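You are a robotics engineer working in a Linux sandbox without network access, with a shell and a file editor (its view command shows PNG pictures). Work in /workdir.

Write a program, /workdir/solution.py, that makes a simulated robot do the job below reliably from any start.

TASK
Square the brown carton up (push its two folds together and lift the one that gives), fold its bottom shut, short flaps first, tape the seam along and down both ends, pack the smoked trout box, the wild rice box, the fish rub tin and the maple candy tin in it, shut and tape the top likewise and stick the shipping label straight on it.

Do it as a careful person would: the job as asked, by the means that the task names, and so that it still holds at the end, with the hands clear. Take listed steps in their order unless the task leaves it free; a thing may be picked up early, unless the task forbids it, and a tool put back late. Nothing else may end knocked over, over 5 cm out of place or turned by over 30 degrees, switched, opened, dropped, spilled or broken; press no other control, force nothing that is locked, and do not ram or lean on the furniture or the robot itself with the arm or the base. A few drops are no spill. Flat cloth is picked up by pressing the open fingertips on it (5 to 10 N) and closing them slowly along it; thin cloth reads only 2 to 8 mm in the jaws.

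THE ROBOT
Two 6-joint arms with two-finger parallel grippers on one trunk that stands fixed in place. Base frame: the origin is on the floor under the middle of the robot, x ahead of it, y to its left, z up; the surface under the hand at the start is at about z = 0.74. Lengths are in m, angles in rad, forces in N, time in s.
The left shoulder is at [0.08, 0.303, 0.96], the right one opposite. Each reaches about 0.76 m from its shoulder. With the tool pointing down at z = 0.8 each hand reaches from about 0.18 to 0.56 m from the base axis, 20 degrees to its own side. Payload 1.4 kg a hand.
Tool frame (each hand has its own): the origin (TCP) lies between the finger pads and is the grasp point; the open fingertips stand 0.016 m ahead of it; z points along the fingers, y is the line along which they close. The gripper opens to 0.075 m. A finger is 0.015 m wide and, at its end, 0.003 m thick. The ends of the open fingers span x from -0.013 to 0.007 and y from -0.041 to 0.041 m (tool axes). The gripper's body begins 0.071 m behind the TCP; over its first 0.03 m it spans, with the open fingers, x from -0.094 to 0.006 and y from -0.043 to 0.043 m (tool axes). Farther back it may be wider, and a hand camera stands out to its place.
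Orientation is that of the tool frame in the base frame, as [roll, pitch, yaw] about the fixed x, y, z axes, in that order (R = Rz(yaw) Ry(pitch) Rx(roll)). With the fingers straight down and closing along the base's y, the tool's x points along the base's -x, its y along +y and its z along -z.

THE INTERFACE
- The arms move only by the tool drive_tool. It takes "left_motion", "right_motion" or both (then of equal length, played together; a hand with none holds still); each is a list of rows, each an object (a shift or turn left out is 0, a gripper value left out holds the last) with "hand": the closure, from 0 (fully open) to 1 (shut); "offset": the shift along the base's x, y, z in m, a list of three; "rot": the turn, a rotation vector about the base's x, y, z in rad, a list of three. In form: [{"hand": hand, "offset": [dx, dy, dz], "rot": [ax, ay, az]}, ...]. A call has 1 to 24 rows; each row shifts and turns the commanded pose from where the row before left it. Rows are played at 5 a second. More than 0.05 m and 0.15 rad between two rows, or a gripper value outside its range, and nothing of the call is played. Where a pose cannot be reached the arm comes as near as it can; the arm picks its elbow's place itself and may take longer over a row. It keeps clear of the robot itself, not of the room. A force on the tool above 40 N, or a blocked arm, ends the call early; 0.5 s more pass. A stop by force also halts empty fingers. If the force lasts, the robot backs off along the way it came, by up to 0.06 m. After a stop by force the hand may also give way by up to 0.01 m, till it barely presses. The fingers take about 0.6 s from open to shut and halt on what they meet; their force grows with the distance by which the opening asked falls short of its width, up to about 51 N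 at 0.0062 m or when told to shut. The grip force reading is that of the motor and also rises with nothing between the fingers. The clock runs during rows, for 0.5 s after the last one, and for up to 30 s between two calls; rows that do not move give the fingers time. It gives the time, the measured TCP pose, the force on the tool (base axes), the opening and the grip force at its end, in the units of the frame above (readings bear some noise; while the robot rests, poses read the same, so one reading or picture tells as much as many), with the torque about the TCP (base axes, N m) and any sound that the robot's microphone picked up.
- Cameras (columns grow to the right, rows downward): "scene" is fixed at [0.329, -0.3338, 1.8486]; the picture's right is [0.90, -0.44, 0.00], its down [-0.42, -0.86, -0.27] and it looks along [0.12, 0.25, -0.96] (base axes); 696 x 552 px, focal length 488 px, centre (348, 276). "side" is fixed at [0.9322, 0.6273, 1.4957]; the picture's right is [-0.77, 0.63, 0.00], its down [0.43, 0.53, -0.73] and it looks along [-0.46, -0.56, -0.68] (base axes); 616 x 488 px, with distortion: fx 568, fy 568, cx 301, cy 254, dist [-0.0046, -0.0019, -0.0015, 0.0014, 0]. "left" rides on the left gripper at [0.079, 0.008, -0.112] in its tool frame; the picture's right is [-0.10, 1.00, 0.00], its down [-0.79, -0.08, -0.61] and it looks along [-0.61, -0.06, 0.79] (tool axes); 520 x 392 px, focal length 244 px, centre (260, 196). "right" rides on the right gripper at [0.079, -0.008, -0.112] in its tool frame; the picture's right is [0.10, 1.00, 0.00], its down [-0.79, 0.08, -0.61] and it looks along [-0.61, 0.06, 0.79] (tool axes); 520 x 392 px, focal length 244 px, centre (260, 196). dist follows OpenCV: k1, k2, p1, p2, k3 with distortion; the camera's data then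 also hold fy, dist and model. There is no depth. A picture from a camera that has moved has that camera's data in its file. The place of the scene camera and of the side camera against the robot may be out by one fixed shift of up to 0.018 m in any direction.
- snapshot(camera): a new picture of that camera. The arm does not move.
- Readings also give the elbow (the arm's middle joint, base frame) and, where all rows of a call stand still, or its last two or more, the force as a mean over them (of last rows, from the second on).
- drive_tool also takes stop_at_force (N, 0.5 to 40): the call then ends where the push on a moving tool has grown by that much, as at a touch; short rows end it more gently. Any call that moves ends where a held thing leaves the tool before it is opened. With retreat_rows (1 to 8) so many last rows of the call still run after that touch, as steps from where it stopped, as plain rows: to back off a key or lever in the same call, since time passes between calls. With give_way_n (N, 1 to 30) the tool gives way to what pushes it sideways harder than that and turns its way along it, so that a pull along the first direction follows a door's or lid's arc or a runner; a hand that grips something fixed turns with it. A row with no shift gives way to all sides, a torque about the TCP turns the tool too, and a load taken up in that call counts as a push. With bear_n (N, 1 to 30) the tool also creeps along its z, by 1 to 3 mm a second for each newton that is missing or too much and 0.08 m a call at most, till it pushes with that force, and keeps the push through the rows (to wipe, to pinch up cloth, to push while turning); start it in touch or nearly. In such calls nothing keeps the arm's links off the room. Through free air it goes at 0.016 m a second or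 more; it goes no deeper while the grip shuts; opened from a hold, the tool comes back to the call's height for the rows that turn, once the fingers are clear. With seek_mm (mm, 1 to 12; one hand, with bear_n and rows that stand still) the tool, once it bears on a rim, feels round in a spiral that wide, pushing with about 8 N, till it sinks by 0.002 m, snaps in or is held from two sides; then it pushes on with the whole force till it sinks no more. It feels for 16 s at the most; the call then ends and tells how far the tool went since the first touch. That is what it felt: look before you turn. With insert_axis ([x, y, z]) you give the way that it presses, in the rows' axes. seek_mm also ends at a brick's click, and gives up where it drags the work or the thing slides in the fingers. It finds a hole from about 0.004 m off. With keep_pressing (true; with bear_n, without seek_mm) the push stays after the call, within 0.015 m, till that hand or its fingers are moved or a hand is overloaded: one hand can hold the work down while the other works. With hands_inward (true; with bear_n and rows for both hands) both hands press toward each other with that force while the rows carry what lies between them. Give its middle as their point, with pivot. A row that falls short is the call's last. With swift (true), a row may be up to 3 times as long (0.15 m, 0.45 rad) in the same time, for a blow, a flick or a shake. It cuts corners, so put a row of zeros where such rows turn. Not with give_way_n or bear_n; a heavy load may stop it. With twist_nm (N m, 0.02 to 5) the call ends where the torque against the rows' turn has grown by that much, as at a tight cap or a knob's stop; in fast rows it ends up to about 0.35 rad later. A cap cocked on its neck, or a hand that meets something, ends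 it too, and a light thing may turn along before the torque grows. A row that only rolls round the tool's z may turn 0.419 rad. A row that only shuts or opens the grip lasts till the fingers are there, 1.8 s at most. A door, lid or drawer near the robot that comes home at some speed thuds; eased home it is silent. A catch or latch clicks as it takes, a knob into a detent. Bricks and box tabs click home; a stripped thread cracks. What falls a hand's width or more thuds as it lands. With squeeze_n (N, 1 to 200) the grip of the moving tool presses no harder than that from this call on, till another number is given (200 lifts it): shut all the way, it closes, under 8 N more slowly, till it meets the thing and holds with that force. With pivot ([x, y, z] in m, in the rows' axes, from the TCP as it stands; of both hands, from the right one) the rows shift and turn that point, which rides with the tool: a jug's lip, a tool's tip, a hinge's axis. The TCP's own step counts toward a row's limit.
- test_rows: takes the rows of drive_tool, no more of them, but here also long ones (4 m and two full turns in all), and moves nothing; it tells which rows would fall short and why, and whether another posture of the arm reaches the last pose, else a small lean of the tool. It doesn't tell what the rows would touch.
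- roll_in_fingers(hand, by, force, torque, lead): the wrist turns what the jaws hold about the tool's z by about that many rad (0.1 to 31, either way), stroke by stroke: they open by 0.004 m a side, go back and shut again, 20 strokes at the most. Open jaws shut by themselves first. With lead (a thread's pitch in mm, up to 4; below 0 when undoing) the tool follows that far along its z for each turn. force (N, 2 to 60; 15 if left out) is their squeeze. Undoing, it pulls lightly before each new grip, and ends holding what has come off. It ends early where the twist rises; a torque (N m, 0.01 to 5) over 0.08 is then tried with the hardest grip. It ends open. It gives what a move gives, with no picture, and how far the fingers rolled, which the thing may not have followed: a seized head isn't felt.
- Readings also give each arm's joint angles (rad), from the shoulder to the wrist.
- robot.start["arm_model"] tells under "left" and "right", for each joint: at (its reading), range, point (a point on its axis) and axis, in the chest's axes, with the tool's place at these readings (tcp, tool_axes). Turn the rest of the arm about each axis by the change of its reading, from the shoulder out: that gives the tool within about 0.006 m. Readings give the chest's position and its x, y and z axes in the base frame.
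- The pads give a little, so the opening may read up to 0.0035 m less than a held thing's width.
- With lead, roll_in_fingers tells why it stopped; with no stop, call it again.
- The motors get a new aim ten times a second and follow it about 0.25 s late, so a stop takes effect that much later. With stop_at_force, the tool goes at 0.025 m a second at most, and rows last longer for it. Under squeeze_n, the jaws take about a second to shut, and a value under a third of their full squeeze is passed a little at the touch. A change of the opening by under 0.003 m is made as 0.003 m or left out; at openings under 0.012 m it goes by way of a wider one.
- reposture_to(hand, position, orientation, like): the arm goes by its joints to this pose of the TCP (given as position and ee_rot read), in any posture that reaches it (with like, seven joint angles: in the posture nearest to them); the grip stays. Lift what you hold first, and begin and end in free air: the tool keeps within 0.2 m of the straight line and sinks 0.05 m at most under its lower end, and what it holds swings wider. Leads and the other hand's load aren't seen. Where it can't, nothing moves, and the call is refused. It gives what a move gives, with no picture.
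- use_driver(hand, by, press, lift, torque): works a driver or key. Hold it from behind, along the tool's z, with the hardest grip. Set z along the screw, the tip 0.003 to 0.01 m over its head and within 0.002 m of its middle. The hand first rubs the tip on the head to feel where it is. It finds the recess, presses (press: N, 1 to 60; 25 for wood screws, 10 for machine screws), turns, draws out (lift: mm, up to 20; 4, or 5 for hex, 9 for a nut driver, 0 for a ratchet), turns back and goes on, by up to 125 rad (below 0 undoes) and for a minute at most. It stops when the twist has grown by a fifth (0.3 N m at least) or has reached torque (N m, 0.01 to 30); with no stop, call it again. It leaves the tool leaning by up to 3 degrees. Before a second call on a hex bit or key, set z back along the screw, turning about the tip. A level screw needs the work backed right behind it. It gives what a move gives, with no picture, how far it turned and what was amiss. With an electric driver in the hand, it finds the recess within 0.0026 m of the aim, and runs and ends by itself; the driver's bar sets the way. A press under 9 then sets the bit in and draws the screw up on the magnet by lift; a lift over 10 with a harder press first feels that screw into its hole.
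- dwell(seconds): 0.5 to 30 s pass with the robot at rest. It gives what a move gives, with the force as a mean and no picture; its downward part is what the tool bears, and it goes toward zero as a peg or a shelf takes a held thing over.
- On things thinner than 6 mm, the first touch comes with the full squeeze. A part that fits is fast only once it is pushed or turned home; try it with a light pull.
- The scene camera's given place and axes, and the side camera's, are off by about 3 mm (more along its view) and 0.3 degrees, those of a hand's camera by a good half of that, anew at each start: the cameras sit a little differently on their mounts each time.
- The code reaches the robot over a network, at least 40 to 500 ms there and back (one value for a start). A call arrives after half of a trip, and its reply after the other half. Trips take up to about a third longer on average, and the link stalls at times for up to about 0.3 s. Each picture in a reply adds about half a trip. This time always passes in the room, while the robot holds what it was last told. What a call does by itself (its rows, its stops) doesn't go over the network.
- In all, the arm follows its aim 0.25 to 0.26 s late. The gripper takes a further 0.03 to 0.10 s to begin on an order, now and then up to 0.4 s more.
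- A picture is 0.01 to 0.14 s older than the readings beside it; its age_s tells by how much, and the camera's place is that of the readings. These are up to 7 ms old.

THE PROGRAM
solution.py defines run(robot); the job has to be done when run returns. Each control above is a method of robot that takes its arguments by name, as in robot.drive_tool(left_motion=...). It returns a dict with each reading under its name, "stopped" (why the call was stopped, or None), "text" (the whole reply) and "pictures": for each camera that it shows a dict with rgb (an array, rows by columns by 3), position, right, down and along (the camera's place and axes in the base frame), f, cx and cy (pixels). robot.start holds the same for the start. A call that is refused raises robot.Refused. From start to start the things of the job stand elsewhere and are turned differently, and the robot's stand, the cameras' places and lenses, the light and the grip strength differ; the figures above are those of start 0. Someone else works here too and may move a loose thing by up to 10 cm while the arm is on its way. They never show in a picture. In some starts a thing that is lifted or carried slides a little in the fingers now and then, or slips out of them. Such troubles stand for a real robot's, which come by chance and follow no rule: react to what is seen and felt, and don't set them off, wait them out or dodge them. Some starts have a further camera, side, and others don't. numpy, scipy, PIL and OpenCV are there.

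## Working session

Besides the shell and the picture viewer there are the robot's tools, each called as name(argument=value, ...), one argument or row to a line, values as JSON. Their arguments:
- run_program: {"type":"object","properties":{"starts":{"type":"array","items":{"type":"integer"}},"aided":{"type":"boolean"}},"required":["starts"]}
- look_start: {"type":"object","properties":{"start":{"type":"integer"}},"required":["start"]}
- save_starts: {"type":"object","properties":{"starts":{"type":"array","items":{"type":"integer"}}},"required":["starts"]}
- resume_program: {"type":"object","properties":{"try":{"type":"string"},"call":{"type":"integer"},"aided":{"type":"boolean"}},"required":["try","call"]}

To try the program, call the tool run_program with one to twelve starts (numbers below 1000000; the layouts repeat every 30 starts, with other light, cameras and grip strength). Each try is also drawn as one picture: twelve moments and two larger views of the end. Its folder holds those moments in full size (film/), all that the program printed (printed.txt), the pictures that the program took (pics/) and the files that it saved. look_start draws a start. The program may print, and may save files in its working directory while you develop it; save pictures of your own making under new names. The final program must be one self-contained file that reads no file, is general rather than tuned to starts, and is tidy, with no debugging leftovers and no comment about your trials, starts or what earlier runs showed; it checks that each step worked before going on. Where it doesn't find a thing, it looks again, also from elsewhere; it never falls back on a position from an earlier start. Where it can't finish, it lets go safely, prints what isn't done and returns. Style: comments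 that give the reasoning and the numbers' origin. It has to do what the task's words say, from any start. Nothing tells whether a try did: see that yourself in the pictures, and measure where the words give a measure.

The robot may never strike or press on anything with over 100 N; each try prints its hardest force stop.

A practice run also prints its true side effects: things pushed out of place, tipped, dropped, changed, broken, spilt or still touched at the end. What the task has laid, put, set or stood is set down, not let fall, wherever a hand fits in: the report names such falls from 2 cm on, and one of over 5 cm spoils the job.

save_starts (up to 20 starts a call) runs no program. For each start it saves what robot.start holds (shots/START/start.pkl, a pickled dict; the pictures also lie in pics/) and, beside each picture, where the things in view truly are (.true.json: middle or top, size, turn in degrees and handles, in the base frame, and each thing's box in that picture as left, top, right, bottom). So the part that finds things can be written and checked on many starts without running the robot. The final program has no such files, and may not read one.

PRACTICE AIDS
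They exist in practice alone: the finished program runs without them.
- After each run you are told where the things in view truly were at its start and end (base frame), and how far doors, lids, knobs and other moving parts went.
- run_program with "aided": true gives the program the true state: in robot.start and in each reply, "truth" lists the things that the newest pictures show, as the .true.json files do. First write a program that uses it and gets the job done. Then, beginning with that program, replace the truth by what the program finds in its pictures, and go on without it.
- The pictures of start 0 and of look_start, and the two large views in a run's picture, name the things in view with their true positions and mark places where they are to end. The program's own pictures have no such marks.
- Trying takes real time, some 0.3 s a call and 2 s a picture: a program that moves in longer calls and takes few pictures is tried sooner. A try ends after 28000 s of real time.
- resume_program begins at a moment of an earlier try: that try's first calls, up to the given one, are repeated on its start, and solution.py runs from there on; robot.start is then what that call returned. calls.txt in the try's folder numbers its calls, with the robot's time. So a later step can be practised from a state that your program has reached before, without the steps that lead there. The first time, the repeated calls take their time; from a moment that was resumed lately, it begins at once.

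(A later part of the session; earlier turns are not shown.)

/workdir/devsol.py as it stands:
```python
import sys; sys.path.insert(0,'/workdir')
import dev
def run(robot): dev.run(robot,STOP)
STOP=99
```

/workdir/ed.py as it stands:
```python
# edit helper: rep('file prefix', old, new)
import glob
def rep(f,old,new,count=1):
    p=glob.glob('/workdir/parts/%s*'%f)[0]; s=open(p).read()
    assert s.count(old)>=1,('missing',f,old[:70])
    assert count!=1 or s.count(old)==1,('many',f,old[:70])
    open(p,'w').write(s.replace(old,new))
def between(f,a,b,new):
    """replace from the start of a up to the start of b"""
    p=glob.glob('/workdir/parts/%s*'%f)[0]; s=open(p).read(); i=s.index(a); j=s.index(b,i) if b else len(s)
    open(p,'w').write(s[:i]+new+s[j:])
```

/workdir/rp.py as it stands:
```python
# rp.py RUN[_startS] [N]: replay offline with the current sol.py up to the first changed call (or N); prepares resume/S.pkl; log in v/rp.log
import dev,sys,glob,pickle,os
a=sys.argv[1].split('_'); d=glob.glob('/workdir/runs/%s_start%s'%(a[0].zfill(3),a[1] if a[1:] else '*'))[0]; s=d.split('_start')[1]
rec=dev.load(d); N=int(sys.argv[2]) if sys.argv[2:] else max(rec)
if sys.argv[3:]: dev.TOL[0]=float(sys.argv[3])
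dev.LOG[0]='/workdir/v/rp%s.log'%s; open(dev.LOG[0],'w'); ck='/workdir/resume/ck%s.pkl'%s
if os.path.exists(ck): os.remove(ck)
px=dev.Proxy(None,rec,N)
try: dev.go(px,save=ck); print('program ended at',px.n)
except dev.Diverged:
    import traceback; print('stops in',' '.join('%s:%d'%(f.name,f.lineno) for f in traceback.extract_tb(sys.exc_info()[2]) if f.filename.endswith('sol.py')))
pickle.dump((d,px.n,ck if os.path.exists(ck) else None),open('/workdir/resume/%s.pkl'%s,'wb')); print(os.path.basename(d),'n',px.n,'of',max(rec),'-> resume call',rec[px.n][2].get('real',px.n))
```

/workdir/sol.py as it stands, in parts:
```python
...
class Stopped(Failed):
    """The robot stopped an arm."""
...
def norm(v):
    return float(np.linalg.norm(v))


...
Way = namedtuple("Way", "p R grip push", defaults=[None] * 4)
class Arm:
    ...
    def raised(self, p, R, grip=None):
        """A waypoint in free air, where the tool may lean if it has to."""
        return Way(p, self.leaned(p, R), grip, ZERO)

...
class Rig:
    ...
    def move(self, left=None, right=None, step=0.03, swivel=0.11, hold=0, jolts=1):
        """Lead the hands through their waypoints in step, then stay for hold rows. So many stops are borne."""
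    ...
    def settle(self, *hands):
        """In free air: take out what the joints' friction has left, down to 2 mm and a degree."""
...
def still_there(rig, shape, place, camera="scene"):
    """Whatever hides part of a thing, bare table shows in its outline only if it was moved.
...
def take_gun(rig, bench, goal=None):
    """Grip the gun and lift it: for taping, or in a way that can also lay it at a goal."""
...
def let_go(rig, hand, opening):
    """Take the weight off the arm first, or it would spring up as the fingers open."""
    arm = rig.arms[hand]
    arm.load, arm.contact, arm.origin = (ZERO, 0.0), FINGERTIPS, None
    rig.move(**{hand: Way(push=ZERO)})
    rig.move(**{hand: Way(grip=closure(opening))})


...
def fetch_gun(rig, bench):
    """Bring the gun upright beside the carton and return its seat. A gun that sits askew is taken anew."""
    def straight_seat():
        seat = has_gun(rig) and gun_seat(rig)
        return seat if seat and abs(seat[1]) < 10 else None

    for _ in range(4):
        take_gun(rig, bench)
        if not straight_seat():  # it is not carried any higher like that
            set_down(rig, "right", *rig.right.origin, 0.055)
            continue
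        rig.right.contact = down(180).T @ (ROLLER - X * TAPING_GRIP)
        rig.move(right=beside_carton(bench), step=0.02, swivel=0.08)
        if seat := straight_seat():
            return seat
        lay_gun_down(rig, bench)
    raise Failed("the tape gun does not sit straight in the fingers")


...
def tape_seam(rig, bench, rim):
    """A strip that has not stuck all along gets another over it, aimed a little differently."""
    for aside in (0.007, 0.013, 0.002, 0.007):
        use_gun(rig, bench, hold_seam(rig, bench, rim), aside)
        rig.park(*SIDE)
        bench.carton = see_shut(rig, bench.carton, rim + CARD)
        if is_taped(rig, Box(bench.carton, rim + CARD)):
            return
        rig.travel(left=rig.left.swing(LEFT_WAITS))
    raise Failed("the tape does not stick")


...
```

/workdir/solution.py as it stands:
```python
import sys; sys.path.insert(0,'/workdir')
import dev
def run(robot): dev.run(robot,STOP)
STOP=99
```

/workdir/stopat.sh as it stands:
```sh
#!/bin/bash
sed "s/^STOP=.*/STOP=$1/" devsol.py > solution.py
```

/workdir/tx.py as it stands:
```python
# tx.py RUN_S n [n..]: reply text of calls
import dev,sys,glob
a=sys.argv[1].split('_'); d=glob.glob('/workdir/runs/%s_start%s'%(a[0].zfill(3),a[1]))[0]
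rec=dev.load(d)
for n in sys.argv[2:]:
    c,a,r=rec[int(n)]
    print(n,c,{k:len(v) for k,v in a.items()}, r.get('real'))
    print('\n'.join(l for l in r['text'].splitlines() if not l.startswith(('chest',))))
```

View /workdir/runs/113_start112/film.png

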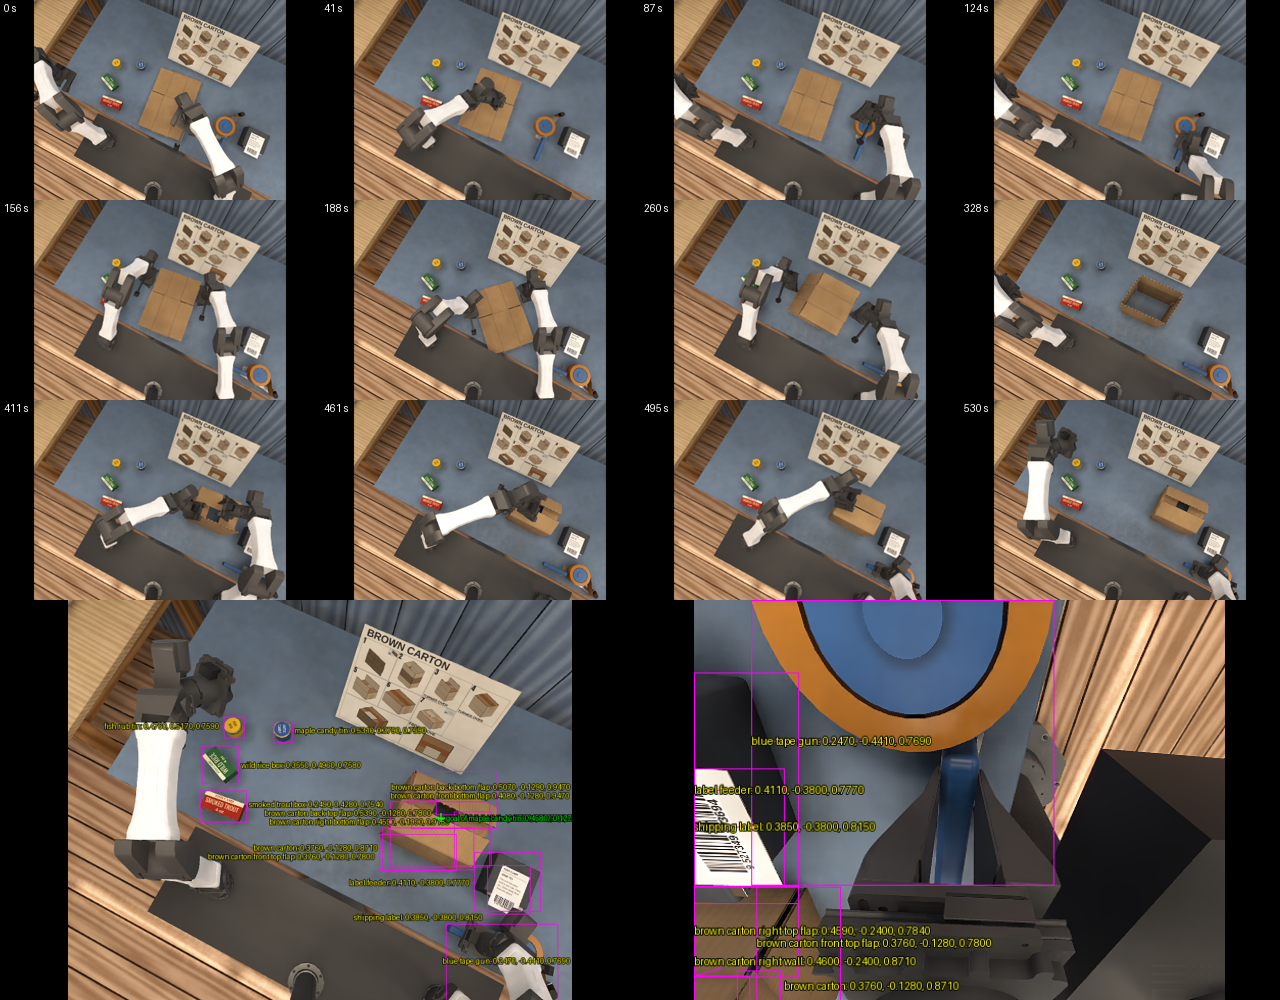

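```bash
cd /workdir && ./py tx.py 113_112 219 220 221 222 223 224 225 226 227 228 234 235 236 237 238 239 240 241 242 243 | cut -c1-420; sed -n '/^def take_gun/,/^def move_gun/p' sol.py
```

```text
219 snapshot {'camera': 5} 219
taken
220 drive_tool {'right_motion': 5} 220
time: 489.3
left_position: [0.4402, -0.0182, 0.9308]
left_ee_rot: [-3.053, 0.654, 1.656]
left_contact_force: [-0.5, -0.4, 15.6]
left_wrist_torque: [-0.12, -0.24, -0.03]
left_grip_width: 0.057
left_grasp_force: 0.1
left_joint angles: [0.572, 0.674, 0.0, 1.168, 0.935, 1.007, -0.836]
left_elbow: [0.2149, 0.2001, 1.1661]
right_position: [0.2305, -0.4126, 0.802]
right_ee_rot: [-3.119, -0.077, -1.517]
right_contact_force: [0.5, 0.7, 1.0]
right_wrist_torque: [-0.2, 0.2, -0.07]
right_grip_width: 0.0218
right_grasp_force: 52.0
right_joint angles: [-0.332, -0.084, 0.0, 2.717, 0.457, 1.634, -1.958]
right_elbow: [0.058, -0.2991, 1.2231]
right joints allow a turn about the tool's z of: [3.84, 0.0]
221 drive_tool {'right_motion': 1} 221
time: 490.4
left_position: [0.4402, -0.0182, 0.9308]
left_ee_rot: [-3.053, 0.654, 1.656]
left_contact_force: [0.0, 1.1, 15.4]
left_wrist_torque: [-0.1, -0.24, -0.09]
left_grip_width: 0.057
left_grasp_force: 0.1
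left_joint angles: [0.572, 0.674, 0.0, 1.168, 0.935, 1.007, -0.836]
left_elbow: [0.2149, 0.2001, 1.1661]
right_position: [0.2309, -0.407, 0.7987]
right_ee_rot: [-3.126, -0.044, -1.517]
right_contact_force: [-4.0, 0.0, -2.0]
right_wrist_torque: [-0.22, 0.12, 0.01]
right_grip_width: 0.0218
right_grasp_force: 52.0
right_joint angles: [-0.325, -0.065, 0.0, 2.709, 0.468, 1.606, -1.951]
right_elbow: [0.063, -0.301, 1.2231]
right joints allow a turn about the tool's z of: [3.84, 0.0]
222 drive_tool {'right_motion': 1} 222
time: 491.5
left_position: [0.4402, -0.0182, 0.9308]
left_ee_rot: [-3.053, 0.654, 1.656]
left_contact_force: [0.1, 0.5, 15.7]
left_wrist_torque: [-0.07, -0.25, 0.02]
left_grip_width: 0.057
left_grasp_force: 0.0
left_joint angles: [0.572, 0.674, 0.0, 1.168, 0.935, 1.007, -0.836]
left_elbow: [0.2149, 0.2001, 1.1661]
right_position: [0.2306, -0.4067, 0.799]
right_ee_rot: [-3.124, -0.044, -1.517]
right_contact_force: [0.9, -1.4, -1.1]
right_wrist_torque: [-0.23, 0.21, 0.08]
right_grip_width: 0.0218
right_grasp_force: 51.7
right_joint angles: [-0.325, -0.07, 0.0, 2.712, 0.468, 1.606, -1.95]
right_elbow: [0.0608, -0.2999, 1.223]
right joints allow a turn about the tool's z of: [3.665, 0.0]
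223 drive_tool {'right_motion': 3} 223
time: 493.1
left_position: [0.4435, -0.0268, 0.9411]
left_ee_rot: [-3.075, 0.709, 1.631]
left_contact_force: [-1.1, 2.6, 2.9]
left_wrist_torque: [-0.04, -0.01, -0.04]
left_grip_width: 0.0575
left_grasp_force: 1.7
left_joint angles: [0.572, 0.663, 0.0, 1.164, 0.904, 0.972, -0.836]
left_elbow: [0.213, 0.2011, 1.1681]
right_position: [0.2323, -0.4155, 0.7943]
right_ee_rot: [-3.14, -0.094, -1.52]
right_contact_force: [-0.1, 1.6, 4.4]
right_wrist_torque: [-0.1, -0.17, 0.01]
right_grip_width: 0.0218
right_grasp_force: 52.6
right_joint angles: [-0.323, -0.019, 0.0, 2.709, 0.415, 1.658, -1.946]
right_elbow: [0.074, -0.3052, 1.2241]
right joints allow a turn about the tool's z of: [3.84, 0.0]
stops so far: 1, the hardest at 48 N
stopped in row 3 (right hand): the force on the tool passed its limit at 48 N (the readings are from after the stop); the commanded pose is now the measured one
224 drive_tool {'left_motion': 3, 'right_motion': 3} 224
time: 494.6
left_position: [0.4478, -0.0345, 0.9449]
left_ee_rot: [-3.094, 0.731, 1.609]
left_contact_force: [4.1, -1.8, 6.3]
left_wrist_torque: [-0.08, -0.06, -0.05]
left_grip_width: 0.0575
left_grasp_force: 1.2
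left_joint angles: [0.578, 0.677, 0.0, 1.138, 0.89, 0.963, -0.834]
left_elbow: [0.215, 0.1991, 1.1661]
right_position: [0.2317, -0.4153, 0.7901]
right_ee_rot: [3.137, -0.092, -1.527]
right_contact_force: [-1.4, -0.3, 4.1]
right_wrist_torque: [0.23, -0.36, 0.07]
right_grip_width: 0.0218
right_grasp_force: 52.0
right_joint angles: [-0.319, 0.005, 0.0, 2.71, 0.398, 1.658, -1.934]
right_elbow: [0.0801, -0.307, 1.2239]
left joints allow a turn about the tool's z of: [1.222, -2.967]
right joints allow a turn about the tool's z of: [3.84, 0.0]
stops so far: 2, the hardest at 52 N
stopped in row 3 (right hand): the force on the tool passed its limit at 52 N (the readings are from after the stop); the commanded pose is now the measured one
225 drive_tool {'left_motion': 3, 'right_motion': 3} 225
time: 496.1
left_position: [0.4491, -0.0376, 0.9435]
left_ee_rot: [-3.102, 0.747, 1.604]
left_contact_force: [-0.5, -1.2, 3.1]
left_wrist_torque: [-0.1, -0.05, -0.04]
left_grip_width: 0.0575
left_grasp_force: 0.1
left_joint angles: [0.579, 0.674, 0.0, 1.154, 0.86, 0.953, -0.827]
left_elbow: [0.215, 0.1991, 1.1661]
right_position: [0.23, -0.4173, 0.793]
right_ee_rot: [3.124, -0.106, -1.524]
right_contact_force: [-1.7, 0.8, 6.4]
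right_wrist_torque: [0.29, -0.2, 0.05]
right_grip_width: 0.0218
right_grasp_force: 51.1
right_joint angles: [-0.318, -0.005, 0.0, 2.707, 0.417, 1.676, -1.936]
right_elbow: [0.0781, -0.306, 1.224]
left joints allow a turn about the tool's z of: [1.222, -2.967]
right joints allow a turn about the tool's z of: [3.84, 0.0]
stops so far: 3, the hardest at 52 N
stopped in row 3 (right hand): the force on the tool passed its limit at 49 N (the readings are from after the stop); the commanded pose is now the measured one
226 drive_tool {'left_motion': 3, 'right_motion': 3} 226
time: 497.7
left_position: [0.4534, -0.0369, 0.9444]
left_ee_rot: [-3.128, 0.736, 1.595]
left_contact_force: [0.4, -0.7, 2.1]
left_wrist_torque: [-0.11, -0.03, 0.04]
left_grip_width: 0.0575
left_grasp_force: 1.1
left_joint angles: [0.579, 0.677, 0.0, 1.141, 0.86, 0.976, -0.829]
left_elbow: [0.215, 0.1981, 1.166]
right_position: [0.2271, -0.4178, 0.7932]
right_ee_rot: [3.109, -0.11, -1.526]
right_contact_force: [-0.9, 1.6, 6.9]
right_wrist_torque: [0.26, -0.2, 0.04]
right_grip_width: 0.0218
right_grasp_force: 52.5
right_joint angles: [-0.318, 0.0, 0.0, 2.704, 0.429, 1.684, -1.932]
right_elbow: [0.079, -0.3058, 1.224]
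left joints allow a turn about the tool's z of: [1.222, -2.967]
right joints allow a turn about the tool's z of: [3.84, 0.0]
stops so far: 4, the hardest at 54 N
stopped in row 3 (right hand): the force on the tool passed its limit at 54 N (the readings are from after the stop); the commanded pose is now the measured one
227 drive_tool {'left_motion': 3, 'right_motion': 3} 227
time: 499.2
left_position: [0.4568, -0.0379, 0.9448]
left_ee_rot: [3.129, 0.738, 1.58]
left_contact_force: [0.9, -2.1, 2.5]
left_wrist_torque: [-0.12, -0.06, -0.02]
left_grip_width: 0.0575
left_grasp_force: 0.2
left_joint angles: [0.581, 0.675, 0.0, 1.148, 0.841, 0.986, -0.829]
left_elbow: [0.215, 0.1981, 1.166]
right_position: [0.2268, -0.4189, 0.7926]
right_ee_rot: [3.11, -0.115, -1.534]
right_contact_force: [-2.1, 0.7, 8.0]
right_wrist_torque: [0.29, -0.29, 0.02]
right_grip_width: 0.0218
right_grasp_force: 52.1
right_joint angles: [-0.318, 0.003, 0.0, 2.705, 0.422, 1.689, -1.923]
right_elbow: [0.0802, -0.3073, 1.2238]
left joints allow a turn about the tool's z of: [1.222, -2.967]
right joints allow a turn about the tool's z of: [3.84, 0.0]
stops so far: 5, the hardest at 54 N
stopped in row 3 (right hand): the force on the tool passed its limit at 46 N (the readings are from after the stop); the commanded pose is now the measured one
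228 drive_tool {'left_motion': 22} 228
time: 504.5
left_position: [0.4368, 0.4316, 1.0811]
left_ee_rot: [-3.056, 0.675, 3.058]
left_contact_force: [1.9, 0.7, 1.0]
left_wrist_torque: [-0.03, 0.03, -0.07]
left_grip_width: 0.0
left_grasp_force: 25.6
left_joint angles: [-0.456, 0.173, 0.0, 1.314, 1.091, 1.166, -0.45]
left_elbow: [0.1191, 0.3293, 1.2201]
right_position: [0.2273, -0.4187, 0.7925]
right_ee_rot: [3.112, -0.113, -1.536]
right_contact_force: [-2.0, -0.2, 6.3]
right_wrist_torque: [0.29, -0.22, 0.04]
right_grip_width: 0.0218
right_grasp_force: 52.3
right_joint angles: [-0.318, 0.003, 0.0, 2.705, 0.421, 1.688, -1.923]
right_elbow: [0.0802, -0.3073, 1.2238]
left joints allow a turn about the tool's z of: [1.571, -2.618]
stops so far: 5, the hardest at 54 N
234 drive_tool {'right_motion': 1} 234
time: 520.5
left_position: [0.4366, 0.4325, 1.0806]
left_ee_rot: [-3.054, 0.676, 3.065]
left_contact_force: [0.0, -0.4, 0.2]
left_wrist_torque: [0.02, 0.02, -0.04]
left_grip_width: 0.0
left_grasp_force: 25.8
left_joint angles: [-0.459, 0.173, 0.0, 1.316, 1.089, 1.166, -0.449]
left_elbow: [0.1191, 0.3293, 1.2201]
right_position: [0.228, -0.3967, 0.7935]
right_ee_rot: [-3.136, -0.033, -1.513]
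right_contact_force: [0.0, 0.6, 1.9]
right_wrist_torque: [-0.34, 0.22, -0.13]
right_grip_width: 0.0218
right_grasp_force: 52.1
right_joint angles: [-0.281, -0.056, 0.0, 2.726, 0.456, 1.6, -1.909]
right_elbow: [0.0649, -0.301, 1.2241]
right joints allow a turn about the tool's z of: [3.665, 0.0]
stops so far: 5, the hardest at 54 N
235 drive_tool {'right_motion': 1} 235
time: 521.5
left_position: [0.4366, 0.4325, 1.0806]
left_ee_rot: [-3.054, 0.676, 3.065]
left_contact_force: [-0.1, -0.5, 0.1]
left_wrist_torque: [-0.01, 0.02, -0.04]
left_grip_width: 0.0
left_grasp_force: 25.7
left_joint angles: [-0.459, 0.173, 0.0, 1.316, 1.089, 1.166, -0.449]
left_elbow: [0.1191, 0.3293, 1.2201]
right_position: [0.2299, -0.3943, 0.7961]
right_ee_rot: [-3.135, -0.016, -1.516]
right_contact_force: [1.0, -0.6, -5.9]
right_wrist_torque: [-0.2, 0.1, 0.01]
right_grip_width: 0.0218
right_grasp_force: 52.4
right_joint angles: [-0.279, -0.061, 0.0, 2.712, 0.48, 1.583, -1.904]
right_elbow: [0.0641, -0.301, 1.224]
right joints allow a turn about the tool's z of: [3.665, 0.0]
stops so far: 5, the hardest at 54 N
236 drive_tool {'right_motion': 1} 236
time: 522.6
left_position: [0.4366, 0.4326, 1.0806]
left_ee_rot: [-3.054, 0.676, 3.065]
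left_contact_force: [0.6, 0.0, -0.1]
left_wrist_torque: [-0.02, 0.0, -0.01]
left_grip_width: 0.0
left_grasp_force: 25.7
left_joint angles: [-0.459, 0.173, 0.0, 1.316, 1.089, 1.166, -0.449]
left_elbow: [0.1191, 0.3293, 1.2201]
right_position: [0.2325, -0.3934, 0.7974]
right_ee_rot: [-3.121, -0.014, -1.526]
right_contact_force: [-0.3, -0.5, -4.0]
right_wrist_torque: [-0.13, 0.16, -0.03]
right_grip_width: 0.0218
right_grasp_force: 51.9
right_joint angles: [-0.278, -0.07, 0.0, 2.712, 0.475, 1.576, -1.894]
right_elbow: [0.0607, -0.3, 1.2231]
right joints allow a turn about the tool's z of: [3.84, 0.0]
stops so far: 5, the hardest at 54 N
237 drive_tool {'right_motion': 3} 237
time: 524.1
left_position: [0.4367, 0.4322, 1.0806]
left_ee_rot: [-3.054, 0.676, 3.063]
left_contact_force: [0.4, -0.7, -0.1]
left_wrist_torque: [0.02, 0.02, 0.05]
left_grip_width: 0.0
left_grasp_force: 25.2
left_joint angles: [-0.457, 0.173, 0.0, 1.316, 1.089, 1.166, -0.449]
left_elbow: [0.1191, 0.3293, 1.2201]
right_position: [0.2334, -0.3963, 0.7894]
right_ee_rot: [-3.135, -0.035, -1.531]
right_contact_force: [0.3, -0.8, -3.2]
right_wrist_torque: [-0.23, -0.16, 0.13]
right_grip_width: 0.0218
right_grasp_force: 52.4
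right_joint angles: [-0.269, -0.014, 0.0, 2.714, 0.422, 1.6, -1.88]
right_elbow: [0.076, -0.3041, 1.224]
right joints allow a turn about the tool's z of: [3.665, 0.0]
stops so far: 6, the hardest at 54 N
stopped in row 3 (right hand): the force on the tool passed its limit at 54 N (the readings are from after the stop); the commanded pose is now the measured one
238 drive_tool {'left_motion': 1, 'right_motion': 1} 238
time: 525.3
left_position: [0.44, 0.4263, 1.0842]
left_ee_rot: [-3.065, 0.707, 3.054]
left_contact_force: [-2.7, -2.2, -1.9]
left_wrist_torque: [0.0, -0.03, 0.03]
left_grip_width: 0.0
left_grasp_force: 26.1
left_joint angles: [-0.442, 0.147, 0.0, 1.346, 1.047, 1.168, -0.429]
left_elbow: [0.1129, 0.325, 1.221]
right_position: [0.2299, -0.3972, 0.7912]
right_ee_rot: [3.135, -0.038, -1.53]
right_contact_force: [-2.2, 1.5, 3.7]
right_wrist_torque: [-0.09, -0.13, -0.03]
right_grip_width: 0.0218
right_grasp_force: 51.7
right_joint angles: [-0.269, -0.023, 0.0, 2.712, 0.447, 1.611, -1.88]
right_elbow: [0.0742, -0.304, 1.224]
left joints allow a turn about the tool's z of: [1.571, -2.618]
right joints allow a turn about the tool's z of: [3.665, 0.0]
stops so far: 7, the hardest at 54 N
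stopped in row 1 (right hand): the force on the tool passed its limit at 48 N (the readings are from after the stop); the commanded pose is now the measured one
239 drive_tool {'left_motion': 1, 'right_motion': 1} 239
time: 526.6
left_position: [0.4427, 0.4244, 1.0858]
left_ee_rot: [-3.079, 0.723, 3.047]
left_contact_force: [-1.1, -1.0, -2.1]
left_wrist_torque: [0.01, 0.01, 0.03]
left_grip_width: 0.0
left_grasp_force: 25.2
left_joint angles: [-0.433, 0.134, 0.0, 1.361, 1.021, 1.175, -0.422]
left_elbow: [0.1101, 0.3231, 1.222]
right_position: [0.2312, -0.3987, 0.7909]
right_ee_rot: [3.136, -0.047, -1.531]
right_contact_force: [-1.2, 0.5, -0.4]
right_wrist_torque: [-0.09, -0.02, -0.04]
right_grip_width: 0.0218
right_grasp_force: 52.0
right_joint angles: [-0.269, -0.016, 0.0, 2.71, 0.436, 1.618, -1.881]
right_elbow: [0.0749, -0.304, 1.2241]
left joints allow a turn about the tool's z of: [1.571, -2.618]
right joints allow a turn about the tool's z of: [3.665, 0.0]
stops so far: 8, the hardest at 54 N
stopped in row 1 (right hand): the force on the tool passed its limit at 40 N (the readings are from after the stop); the commanded pose is now the measured one
240 drive_tool {'left_motion': 1, 'right_motion': 1} 240
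time: 528.0
left_position: [0.4449, 0.4243, 1.0875]
left_ee_rot: [-3.086, 0.733, 3.04]
left_contact_force: [-0.3, 0.3, -0.6]
left_wrist_torque: [0.0, 0.0, 0.01]
left_grip_width: 0.0
left_grasp_force: 25.4
left_joint angles: [-0.429, 0.133, 0.0, 1.363, 1.011, 1.175, -0.421]
left_elbow: [0.1101, 0.3231, 1.222]
right_position: [0.2284, -0.3987, 0.7908]
right_ee_rot: [3.119, -0.051, -1.531]
right_contact_force: [-0.9, 2.4, 5.0]
right_wrist_torque: [0.06, -0.13, -0.04]
right_grip_width: 0.0218
right_grasp_force: 51.9
right_joint angles: [-0.265, -0.012, 0.0, 2.707, 0.452, 1.627, -1.876]
right_elbow: [0.0758, -0.3041, 1.2241]
left joints allow a turn about the tool's z of: [1.571, -2.618]
right joints allow a turn about the tool's z of: [3.665, 0.0]
stops so far: 9, the hardest at 54 N
stopped in row 1 (right hand): the force on the tool passed its limit at 50 N (the readings are from after the stop); the commanded pose is now the measured one
241 drive_tool {'left_motion': 1, 'right_motion': 1} 241
time: 529.2
left_position: [0.4448, 0.4228, 1.0882]
left_ee_rot: [-3.087, 0.735, 3.037]
left_contact_force: [-0.3, -0.5, -0.9]
left_wrist_torque: [-0.01, -0.01, 0.02]
left_grip_width: 0.0
left_grasp_force: 25.6
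left_joint angles: [-0.428, 0.129, 0.0, 1.365, 1.011, 1.175, -0.421]
left_elbow: [0.1091, 0.3219, 1.222]
right_position: [0.2315, -0.4016, 0.7905]
right_ee_rot: [3.135, -0.065, -1.536]
right_contact_force: [-0.9, 0.6, 1.8]
right_wrist_torque: [-0.02, 0.01, 0.01]
right_grip_width: 0.0218
right_grasp_force: 52.2
right_joint angles: [-0.269, -0.009, 0.0, 2.71, 0.426, 1.635, -1.874]
right_elbow: [0.0768, -0.305, 1.224]
left joints allow a turn about the tool's z of: [1.571, -2.618]
right joints allow a turn about the tool's z of: [3.665, -0.175]
stops so far: 10, the hardest at 54 N
stopped in row 1 (right hand): the force on the tool passed its limit at 44 N (the readings are from after the stop); the commanded pose is now the measured one
242 snapshot {'camera': 5} 242
taken
243 snapshot {'camera': 4} 243
taken
def take_gun(rig, bench, goal=None):
    """Grip the gun and lift it: for taping, or in a way that can also lay it at a goal."""
    arm, reached, pitch = rig.right, True, 0
    for _ in range(6):
        rig.park("right")
        bench.gun = find(rig, "tape gun", spot_gun, "right", [bench.gun.p])
        if goal:
            margins = {pitch: min(0.15, *(arm.margin(*gun_hold(at, False, pitch)) for at in (bench.gun, goal)))
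                       for pitch in range(12, 41, 4)}
            pitch = max(margins, key=margins.get)
            hold = gun_hold(bench.gun, False, pitch) if margins[pitch] > -0.05 else None
        else:
            if not taping_hold(arm, bench.gun) or not (reached or lies_at(bench.gun, bench.stand)):
                move_gun(rig, bench, bench.stand)
            hold = taping_hold(arm, bench.gun)
        if not hold:
            raise Failed("the tape gun is out of reach")
        p, R = hold
        rig.travel(right=arm.swing(arm.raised(p + Z * 0.17, R, closure(0.055))) + [arm.raised(p + Z * 0.07, R)])
        rig.settle("right")
        if still_there(rig, GUN_SHAPE, bench.gun, "right") and (reached := rig.reach(right=Way(p, R))):
            rig.move(right=Way(grip=1))
            if has_gun(rig):
                arm.carry(at_height(bench.gun.p, GUN_AXIS) + turn(Z, bench.gun.heading) @ GUN_MASS, GUN_WEIGHT)
                arm.origin = hold
                rig.move(right=[arm.raised(p + Z * 0.04, R), arm.raised(p + Z * 0.14, R)], step=0.02)
                if has_gun(rig):
                    return pitch
            let_go(rig, "right", 0.055)
        rig.move(right=arm.rise(0.95))
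    raise Failed("the tape gun could not be taken")


def has_gun(rig):
    return 0.017 < rig.right.opening < 0.028  # its handle is 0.024 wide, and the pads give


def let_go(rig, hand, opening):
    """Take the weight off the arm first, or it would spring up as the fingers open."""
    arm = rig.arms[hand]
    arm.load, arm.contact, arm.origin = (ZERO, 0.0), FINGERTIPS, None
    rig.move(**{hand: Way(push=ZERO)})
    rig.move(**{hand: Way(grip=closure(opening))})


def set_down(rig, hand, p, R, opening, over=0.14):
    """Lower what the hand holds to the pose p, R, let go and withdraw. Say whether it got there."""
    arm = rig.arms[hand]
    # A thing that has tilted in the fingers lands early, and rights itself in jolts.
    rig.move(**{hand: [arm.raised(p + Z * over, R), arm.raised(p + Z * 0.03, R)]}, jolts=4)
    rig.settle(hand)
    held = arm.opening > 0.01
    if held:
        rig.move(**{hand: Way(p - Z * 0.002, R)}, step=0.012, jolts=4)
    let_go(rig, hand, opening)
    rig.move(**{hand: [arm.raised(p + Z * 0.05, R), arm.raised(p + Z * 0.17, R)]})
    return held


def lies_at(place, goal):
    return norm(place.p - goal.p) < 0.02 and abs(wrap(place.heading - goal.heading)) < 8


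def move_gun(rig, bench, goal):
```

```bash
cd /workdir && sed -n '/^class Arm/,/^class View/p' sol.py
```

```text
class Arm:
    """One arm: turns true poses into commands, and readings into true poses."""

    def __init__(self, hand, reading):
        self.hand = hand
        self.offsets, self.shift = np.zeros(6), ZERO  # true less read; set by calibrate()
        self.load, self.contact = (ZERO, 0.0), FINGERTIPS
        self.origin = None  # the pose at which it took what it carries
        self.daring = 1.0  # the share of the bounds in aim() that it uses
        self.barred = []  # the poses of grips that it did not get to
        self.update(reading)
        self.restart()

    def update(self, reading):
        roll, pitch, yaw = reading[self.hand + "_ee_rot"]
        self.read_pose = (vec(*reading[self.hand + "_position"]),
                          spin(Z * yaw) @ spin(Y * pitch) @ spin(X * roll))
        self.read_q = inverse(self.hand, *self.read_pose)[0]
        self.opening = reading[self.hand + "_grip_width"]

    def restart(self):
        """Go on from where the arm is."""
        self.take_stop()
        self.push, self.rubbing, self.trim = ZERO, np.zeros(6), np.zeros(6)
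        self.q, (self.p, self.R) = self.true_q(), self.pose()

    def take_stop(self):
        """A stop makes the pose of that moment the command. A load then draws the arm down from it."""
        self.sent = forward(self.hand, self.read_q + 0.75 * self.bearing(self.read_q) / STIFFNESS)
        self.unsure = True

    def take_back(self, steps, metres=math.inf, radians=math.inf):
        """Take the last rows out of the command, or so much of them."""
        for step in steps[::-1]:
            shift, twist = (v * min(1, most / max(norm(v), 1e-9))
                            for v, most in ((vec(*step["offset"]), metres), (vec(*step["rot"]), radians)))
            self.sent = (self.sent[0] - shift, spin(-twist) @ self.sent[1])
            metres, radians = metres - norm(shift), radians - norm(twist)

    def find_command(self):
        """After a stop the command is in some doubt. At rest in free air, the lag shows its error."""
        p, R = self.pose()
        if self.unsure and (norm(p - self.p) > 0.005 or norm(rotvec(R @ self.R.T)) > 0.03):
            self.sent = (self.sent[0] + p - self.p, R @ self.R.T @ self.sent[1])
        self.unsure = False

    def bearing(self, q):
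        place, weight = self.load
        return joint_torques(self.hand, q, [(place, weight * Z)])

    def pressing(self, q):
        return joint_torques(self.hand, q, [(self.contact, self.push)])

    def sag(self, q):
        return FLEX * (joint_torques(self.hand, q, [HAND_WEIGHT]) - self.bearing(q) - self.pressing(q))

    def true_q(self):
        return self.read_q + self.offsets + self.sag(self.read_q)

    def pose(self):
        p, R = forward(self.hand, self.true_q())
        return p + self.shift, R

    def lag(self):
        """Where the TCP is, less where it should be."""
        return self.pose()[0] - self.p

    def plan(self):
        return Way(self.p, self.R, None, self.push)

    def carry(self, mass_at, weight):
        """Bear a weight that hangs at this point from here on."""
        self.load = (self.R.T @ (mass_at - self.p), weight)

    def aim(self, p, R, push):
        """The pose to command so that the tool comes to rest at p, R and presses with push.

        The robot takes an arm for blocked that gets 0.1 m or 0.41 rad from its command, so the push
        is cut back before that. In free air the bound is 0.28 rad at the end of a call. Near that, a
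        second command is given to end a call with. It leaves part of the load to the joints' friction.
        """
        q = inverse(self.hand, p - self.shift, R)[0]
        # A joint's friction changes sides within 0.002 rad of turning back.
        self.rubbing = np.clip(self.rubbing + (q - self.q) / 0.002, -1, 1)
        self.trim = self.trim * math.exp(-norm(q - self.q) / 0.8)  # it holds near where it was found
        self.q, self.p, self.R, self.push = q, p, R, push
        rest = q - self.offsets - self.sag(q)
        free = rest + self.bearing(q) / STIFFNESS + FRICTION * self.rubbing + self.trim
        lead, read = self.pressing(q) / STIFFNESS, forward(self.hand, rest)[0]
        bounds = vec(0.092, 0.086, 0.36 if self.load[1] else 0.385) * self.daring  # a laden wrist strays more
        for part in np.linspace(1, 0, 41):
            command = forward(self.hand, np.clip(free + part * lead, LOWEST + 0.005, HIGHEST - 0.005))
            twist = norm(rotvec(command[1] @ R.T))
            if np.all((norm(command[0] - p), norm(command[0] - read), twist) < bounds):
                break
        if not self.load[1] or norm(push) > 3 or twist < 0.215:
            return command, None
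        return command, forward(self.hand, free + lead + (LADEN_FRICTION > 0) * (LADEN_FRICTION - FRICTION * self.rubbing))

    def margin(self, p, R):
        """How far a pose is from the arm's limits, in rad; 0.01 m counts as 0.08 rad."""
        q, spare = inverse(self.hand, p - self.shift, R)
        q = q - self.offsets
        p, R = forward(self.hand, q)  # the robot keeps clear of its plate and shoulder by its readings
        for part, over in ((CAMERA, 1.04), *((corner, 0.885) for corner in GRIPPER)):
            x, y, z = p + R @ part
            spare = min(spare, max(x - PLATE_EDGE - 0.015, abs(y) - 0.47, z - over))
        return min((q - LOWEST).min(), (HIGHEST - q).min(), 8 * spare)

    def leaned(self, p, R):
        """R, leaned away from the shoulder by as little as it takes to reach p with ease."""
        axis = np.cross(unit(at_height(p - shoulder(self.hand), 0)), Z)
        return max((turn(axis, lean) @ R for lean in range(0, 62, 2)), key=lambda Q: min(self.margin(p, Q), 0.12))

    def raised(self, p, R, grip=None):
        """A waypoint in free air, where the tool may lean if it has to."""
        return Way(p, self.leaned(p, R), grip, ZERO)

    def rise(self, z):
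        return self.raised(at_height(self.p, max(z, self.p[2])), self.R)

    def swing(self, *goals):
        """Waypoints that go to each goal by turning all joints evenly."""
        q, ways = self.q, []
        for goal in goals:
            end = inverse(self.hand, goal.p - self.shift, goal.R)[0]
            for f in np.linspace(0, 1, 2 + int(np.abs(end - q).max() / 0.12))[1:]:
                p, R = forward(self.hand, q + (end - q) * f)
                ways.append(Way(p + self.shift, R, goal.grip, ZERO))
            q = end
        return ways


class Rig:
    """Both arms and the cameras."""

    def __init__(self, robot):
        self.robot = robot
        self.arms = {hand: Arm(hand, robot.start) for hand in SIDE}
        self.left, self.right = self.arms["left"], self.arms["right"]
        self.mounts = {camera: np.zeros(6) for camera in ("scene", *SIDE)}
        self.doubted = []  # see still_there()

    def call(self, control, **arguments):
        try:
            reply = getattr(self.robot, control)(**arguments)
        except self.robot.Refused as refusal:
            raise Failed(f"a call was refused ({refusal})")
        if "left_position" in reply:
            for arm in self.arms.values():
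                arm.update(reply)
        return reply

    def move(self, left=None, right=None, step=0.03, swivel=0.11, hold=0, jolts=1):
        """Lead the hands through their waypoints in step, then stay for hold rows. So many stops are borne."""
        lists = {self.arms[hand]: ways if isinstance(ways, list) else [ways]
                 for hand, ways in (("left", left), ("right", right)) if ways is not None}
        plans = [{arm: arm.plan() for arm in lists}]
        for ways in itertools.zip_longest(*lists.values(), fillvalue=Way()):
            legs, count = {}, 1
            for (arm, (p, R, _, push)), way in zip(plans[-1].items(), ways):
                shift = ZERO if way.p is None else way.p - p
                twist = ZERO if way.R is None else rotvec(way.R @ R.T)
                extra = ZERO if way.push is None else way.push - push
                legs[arm] = (p, R, push, shift, twist, extra, way.grip)
                # Forces grow by 2 N a row at most.
                count = max(count, math.ceil(max(norm(shift) / step, norm(twist) / swivel, norm(extra) / 2) - 1e-6))
            plans += [{arm: Way(p + shift * f, spin(twist * f) @ R, grip, push + extra * f)
                       for arm, (p, R, push, shift, twist, extra, grip) in legs.items()}
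                      for f in np.arange(1, count + 1) / count]
        plans = plans[1:] + plans[-1:] * hold
        mishaps = 0
        while plans:
            stopped, hand, plans = self.play(plans)
            if stopped:
                # A held thing "leaves" when a flap slides off the fingers, too; true losses show in
                # the opening. Arms this soft reach the force limit only in the jolt of a touch. And
                # one that is "blocked" while it presses has merely been led too far.
                too_far = "blocked" in stopped and hand and norm(plans[0][self.arms[hand]].push) > 3
                mishaps += "held thing left" not in stopped
                if not hand or mishaps > jolts or not (too_far or "held thing left" in stopped or "passed its limit" in stopped):
                    for arm in self.arms.values():
                        arm.restart()
                    raise Stopped(f"an arm stopped ({stopped})")
                if too_far:
                    self.arms[hand].daring *= 0.92
                # The stop also takes the push from an arm that was holding still.
                plans = [{arm: plan.get(arm, arm.plan()) for arm in self.arms.values()} for plan in plans]
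                for arm in self.arms.values():
                    arm.take_stop()

    def play(self, plans):
        """Send the plans in calls of 24 rows of 0.05 m and 0.15 rad.

        Returns why the robot stopped, if it did, the hand at fault, and the plans that are left.
        """
        def add(row, source):
            """Go as far towards the row as one row may; say whether that is all the way."""
            gaps = {arm: (p - arm.sent[0], rotvec(R @ arm.sent[1].T), grip) for arm, ((p, R), _, grip) in row.items()}
            parts = max(1, *(math.ceil(max(norm(shift) / 0.049, norm(twist) / 0.148)) for shift, twist, _ in gaps.values()))
            for arm, (shift, twist, grip) in gaps.items():
                step = {"offset": (shift / parts).tolist(), "rot": (twist / parts).tolist()}
                motions[arm].append(step if grip is None else dict(step, hand=float(grip)))
                arm.sent = (arm.sent[0] + shift / parts, spin(twist / parts) @ arm.sent[1])
            sources.append(source)
            return parts == 1

        rows = [{arm: (*arm.aim(p, R, push), grip) for arm, (p, R, grip, push) in plan.items()} for plan in plans]
        easing, done = any(eased for row in rows for _, eased, _ in row.values()), 0
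        while done < len(rows):
            motions, sources = {arm: [] for arm in rows[0]}, []
            while done < len(rows) and len(sources) < 24 - 3 * easing:
                done += add(rows[done], done)
            last = rows[sources[-1]]
            if any(eased for _, eased, _ in last.values()):  # two rows to get there first
                for row in (last, last, {arm: (eased or pose, None, grip) for arm, (pose, eased, grip) in last.items()}):
                    add(row, sources[-1])
            reply = self.call("drive_tool", **{arm.hand + "_motion": m for arm, m in motions.items()})
            if reply["stopped"]:
                at = re.search(r"row (\d+) \((left|right)", reply["stopped"])
                return reply["stopped"], at and at[2], plans[sources[int(at[1]) - 1] if at else 0:]
            short = re.search(r"(left|right) hand out of reach.*?row (\d+).*short by ([\d.]+) m and ([\d.]+)",
                              reply["text"])
            if short:  # that row was the call's last, and the command went no farther than the arm
                culprit, played = self.arms[short[1]], int(short[2])
                for arm, motion in motions.items():
                    arm.take_back(motion[played:])
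                culprit.take_back(motions[culprit][:played], float(short[3]), float(short[4]))
                culprit.unsure, done = True, sources[played - 1] + 1
        if any(norm(p - arm.sent[0]) > 0.06 for arm, ((p, _), _, _) in rows[-1].items()):
            return "its goal is out of reach", None, []
        return None, None, []

    def travel(self, left=None, right=None):
        """A quick move through free air."""
        self.move(left, right, step=0.045, swivel=0.14)

    def settle(self, *hands):
        """In free air: take out what the joints' friction has left, down to 2 mm and a degree."""
        for _ in range(2):
            ways = {}
            for hand in hands:
                arm = self.arms[hand]
                p, R = arm.pose()
                if norm(p - arm.p) > 0.002 or norm(rotvec(R @ arm.R.T)) > 0.015:
                    error = arm.q - arm.true_q()
                    off = np.abs(error) > 0.002
                    arm.rubbing = np.where(off, np.sign(error), arm.rubbing)
                    arm.trim = np.clip(arm.trim + np.where(off, 0.8 * error, 0), -0.04, 0.04)
                    ways[hand] = Way()
            if ways:
                self.move(**ways)

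    def reach(self, step=0.015, **ways):
        """The last stretch to a grip. Say whether the fingers got there without meeting anything."""
        try:
            self.move(step=step, **ways)
            if all(norm(self.arms[hand].lag()) < 0.009 for hand in ways):
                self.settle(*ways)
                return True
        except Stopped:
            pass
        return False

    def park(self, *hands):
        """Beside the trunk, where the scene camera sees past the arms."""
        goals = {hand: Way(vec(0.16, 0.58 * SIDE[hand], 1.0), down(75 * SIDE[hand])) for hand in hands}
        ways = {hand: self.arms[hand].swing(goal) for hand, goal in goals.items()
                if norm(self.arms[hand].p - goal.p) > 0.02}
        if ways:
            self.travel(**ways)
            for hand in ways:
                self.arms[hand].find_command()

    def look(self, camera="scene"):
        picture = self.call("snapshot", camera=camera)["pictures"][camera]
        view = View(picture, self.arms.get(camera))
        return view.corrected(self.mounts[camera], self.arms.get(camera))


class View:
```

```bash
cd /workdir && ./py - <<'E'
from ed import *
rep('60','''    # A thing that has tilted in the fingers lands early, and rights itself in jolts.
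    rig.move(**{hand: [arm.raised(p + Z * over, R), arm.raised(p + Z * 0.03, R)]}, jolts=4)
    rig.settle(hand)
    held = arm.opening > 0.01
    if held:
        rig.move(**{hand: Way(p - Z * 0.002, R)}, step=0.012, jolts=4)
    let_go(rig, hand, opening)
''','''    try:
        # A thing that has tilted in the fingers lands early, and rights itself in jolts.
        rig.move(**{hand: [arm.raised(p + Z * over, R), arm.raised(p + Z * 0.03, R)]}, jolts=4)
        rig.settle(hand)
        if arm.opening > 0.01:
            rig.move(**{hand: Way(p - Z * 0.002, R)}, step=0.012, jolts=2)
    except Stopped:
        if norm(arm.p - p) > 0.05:  # any nearer, it has slid out of the fingers a little and is down already
            raise
    held = arm.opening > 0.01
    let_go(rig, hand, opening)
''')
rep('20','''        self.doubted = []  # see still_there()
''','''        self.doubted = []  # see still_there()
        self.stops = 0
''')
rep('20','''            if stopped:
                # A held''','''            if stopped:
                self.stops += 1
                # A held''')
rep('80','''    for _ in range(4):
        take_gun(rig, bench)
''','''    stops = rig.stops
    for _ in range(4):
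        if rig.stops > stops:  # a stop takes the press off the left hand, too
            raise Stopped("the seam has to be held anew")
        take_gun(rig, bench)
''')
rep('80','for aside in (0.007, 0.013, 0.002, 0.007):','for aside in (0.007, 0.013, 0.002) * 2:')
E
./mk; grep -n "barred" dev.py; sed -n '/^def hold_seam/,/^def fold_shut/p' sol.py; sed -n '/^def fold_shut/,/^# ---/p' sol.py
```

```text
181:Arm.barred=[]
def hold_seam(rig, bench, rim):
    """Press both long flaps flat with the left hand, keep them so, and return the shut top.

    They rest at 54 degrees, 0.03 m apart, and a fingertip goes on each. One that misses its flap
    drops between them, which shows as the hand being off the seam.
    """
    def press(up, force=0.0):
        R = down(box.heading - 90, 40)
        return Way(tip_at(box.at(aside, 0.065, up), R, 0.002), R, closure(0.058), -Z * force)

    for aside in (0.004, 0.009, -0.002):  # the pressing arm falls short by 4 mm
        box = see_while_held(rig, bench, rim, LongFlap.REST, LongFlap.REST)
        rig.move(left=[press(0.11), press(0.075)])
        rig.settle("left")
        rig.move(left=[press(0.04), press(0.025, 8), press(0.012, 14), press(CARD, 18)], step=0.01, hold=3)
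        bench.carton = see_shut(rig, bench.carton, rim + CARD)
        top = Box(bench.carton, rim + CARD)
        if rig.left.lag()[2] < 0.013 and abs((rig.left.pose()[0] - top.origin) @ top.across) < 0.015:
            return top
        rig.move(left=[press(0.025, 8), press(0.05), press(0.135)], step=0.015)
    raise Failed("the long flaps did not lie flat")


def fold_shut(rig, bench, rim):
def fold_shut(rig, bench, rim):
    carry_by_flaps(rig, bench, rim, SHUT_AT)
    fold_short_flaps(rig, Box(bench.carton, rim))
    near, far = 0, -4
    for _ in range(5):
        box = see_while_held(rig, bench, rim, near, far)
        if far != LongFlap.REST:
            far = fold_far_flap(rig, box, far)
        else:
            near = fold_near_flap(rig, box, near)
        if near == LongFlap.REST:
            return
    raise Failed("a long flap could not be folded")


# ---------------------------------------------------------------- taping
```

```bash
cd /workdir && sed -i 's/^Arm.barred=\[\]/Arm.barred=[]; Rig.stops=0/' dev.py && ./py rp.py 113_112 219 9 | tail -2; ./stopat.sh 6
```

```text
stops in tape_bottom:2092 tape_seam:2078 use_gun:2036 lay_tape:2006 move:347 play:392 call:319
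113_start112 n 219 of 243 -> resume call 219
```

resume_program(
  try="113_start112",
  call=219,
  aided=true,
)

```text
start 112: the program ran to its end; ended at 697 s after 101 calls; force stops 3, the hardest at 52 N; side effects: none; picture: runs/114_start112/film.png
truly, at the start (base frame, m): smoked trout box middle [0.249, 0.428, 0.754], turned -83.0 degrees; brown carton inside top [0.481, 0.171, 0.823], turned -174.0 degrees; wild rice box middle [0.355, 0.496, 0.758], turned 67.0 degrees; fish rub tin middle [0.476, 0.517, 0.759], turned -122.0 degrees; maple candy tin middle [0.531, 0.379, 0.759], turned -150.0 degrees; shipping label middle [0.385, -0.38, 0.815], turned -90.0 degrees; brown carton right top flap middle [0.305, 0.02, 0.745], turned to -0.0 degrees (shut 90.0, open 0.0); brown carton back top flap middle [0.336, 0.02, 0.751], turned to 0.0 degrees (shut 90.0, open 0.0); brown carton right wall middle [0.296, 0.107, 0.745], turned to 2.0 degrees (shut 90.0, open 0.0); brown carton back wall middle [0.326, 0.11, 0.751], turned to 178.0 degrees (shut 90.0, open 0.0); brown carton right bottom flap middle [0.287, 0.194, 0.745], turned to -0.0 degrees (shut 90.0, open 0.0); brown carton back bottom flap middle [0.317, 0.201, 0.751], turned to 0.0 degrees (shut 90.0, open 0.0); brown carton front top flap middle [0.495, 0.036, 0.742], turned to 0.0 degrees (shut 90.0, open 0.0); blue tape gun middle [0.379, -0.22, 0.769], turned 0.0 degrees; brown carton left top flap middle [0.524, 0.043, 0.748], turned to 0.0 degrees (shut 90.0, open 0.0); brown carton left wall middle [0.515, 0.13, 0.748], turned to 2.0 degrees (shut 90.0, open 0.0)
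truly, at the end (base frame, m): brown carton middle [0.371, -0.127, 0.871], turned -90.0 degrees; smoked trout box middle [0.249, 0.428, 0.754], turned -83.0 degrees; brown carton inside top [0.453, -0.128, 0.916], turned -90.0 degrees; wild rice box middle [0.355, 0.496, 0.758], turned 67.0 degrees; fish rub tin middle [0.476, 0.517, 0.759], turned -122.0 degrees; maple candy tin middle [0.531, 0.379, 0.759], turned -150.0 degrees; shipping label middle [0.385, -0.38, 0.815], turned -90.0 degrees; brown carton left wall middle [0.454, -0.015, 0.871], turned to 90.4 degrees (shut 90.0, open 0.0); brown carton right bottom flap middle [0.452, -0.199, 0.915], turned to 94.5 degrees (shut 90.0, open 0.0); brown carton left bottom flap middle [0.454, -0.056, 0.918], turned to 89.9 degrees (shut 90.0, open 0.0); brown carton right wall middle [0.452, -0.239, 0.871], turned to 90.4 degrees (shut 90.0, open 0.0); brown carton front bottom flap middle [0.412, -0.127, 0.922], turned to 90.1 degrees (shut 90.0, open 0.0); brown carton back bottom flap middle [0.494, -0.127, 0.922], turned to 90.2 degrees (shut 90.0, open 0.0); brown carton left top flap middle [0.454, -0.016, 0.784], turned to 0.2 degrees (shut 90.0, open 0.0); brown carton right top flap middle [0.452, -0.239, 0.784], turned to -0.0 degrees (shut 90.0, open 0.0); brown carton back wall middle [0.535, -0.127, 0.871], turned to 89.6 degrees (shut 90.0, open 0.0)
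truly, parts that move: brown carton right top flap turns from 90 (shut) to 0 (open) degrees: -0 at the start, -0.1 to -0 on the way, -0 at the end; brown carton back top flap turns from 90 (shut) to 0 (open) degrees: 0 at the start, -2.5 to 2.2 on the way, 1.4 at the end; brown carton right wall turns from 90 (shut) to 0 (open) degrees: 2 at the start, 2 to 135 on the way, 90.4 at the end; brown carton back wall turns from 90 (shut) to 0 (open) degrees: 178 at the start, 45 to 178 on the way, 89.6 at the end; brown carton right bottom flap turns from 90 (shut) to 0 (open) degrees: -0 at the start, -0 to 155.8 on the way, 94.5 at the end; brown carton back bottom flap turns from 90 (shut) to 0 (open) degrees: 0 at the start, -19.8 to 90.6 on the way, 90.2 at the end; brown carton front top flap turns from 90 (shut) to 0 (open) degrees: 0 at the start, -3.8 to 3.1 on the way, -0.8 at the end; brown carton left top flap turns from 90 (shut) to 0 (open) degrees: 0 at the start, 0 to 0.3 on the way, 0.2 at the end
The strip is cut short, because the seam has to be held anew.
320 ok
```

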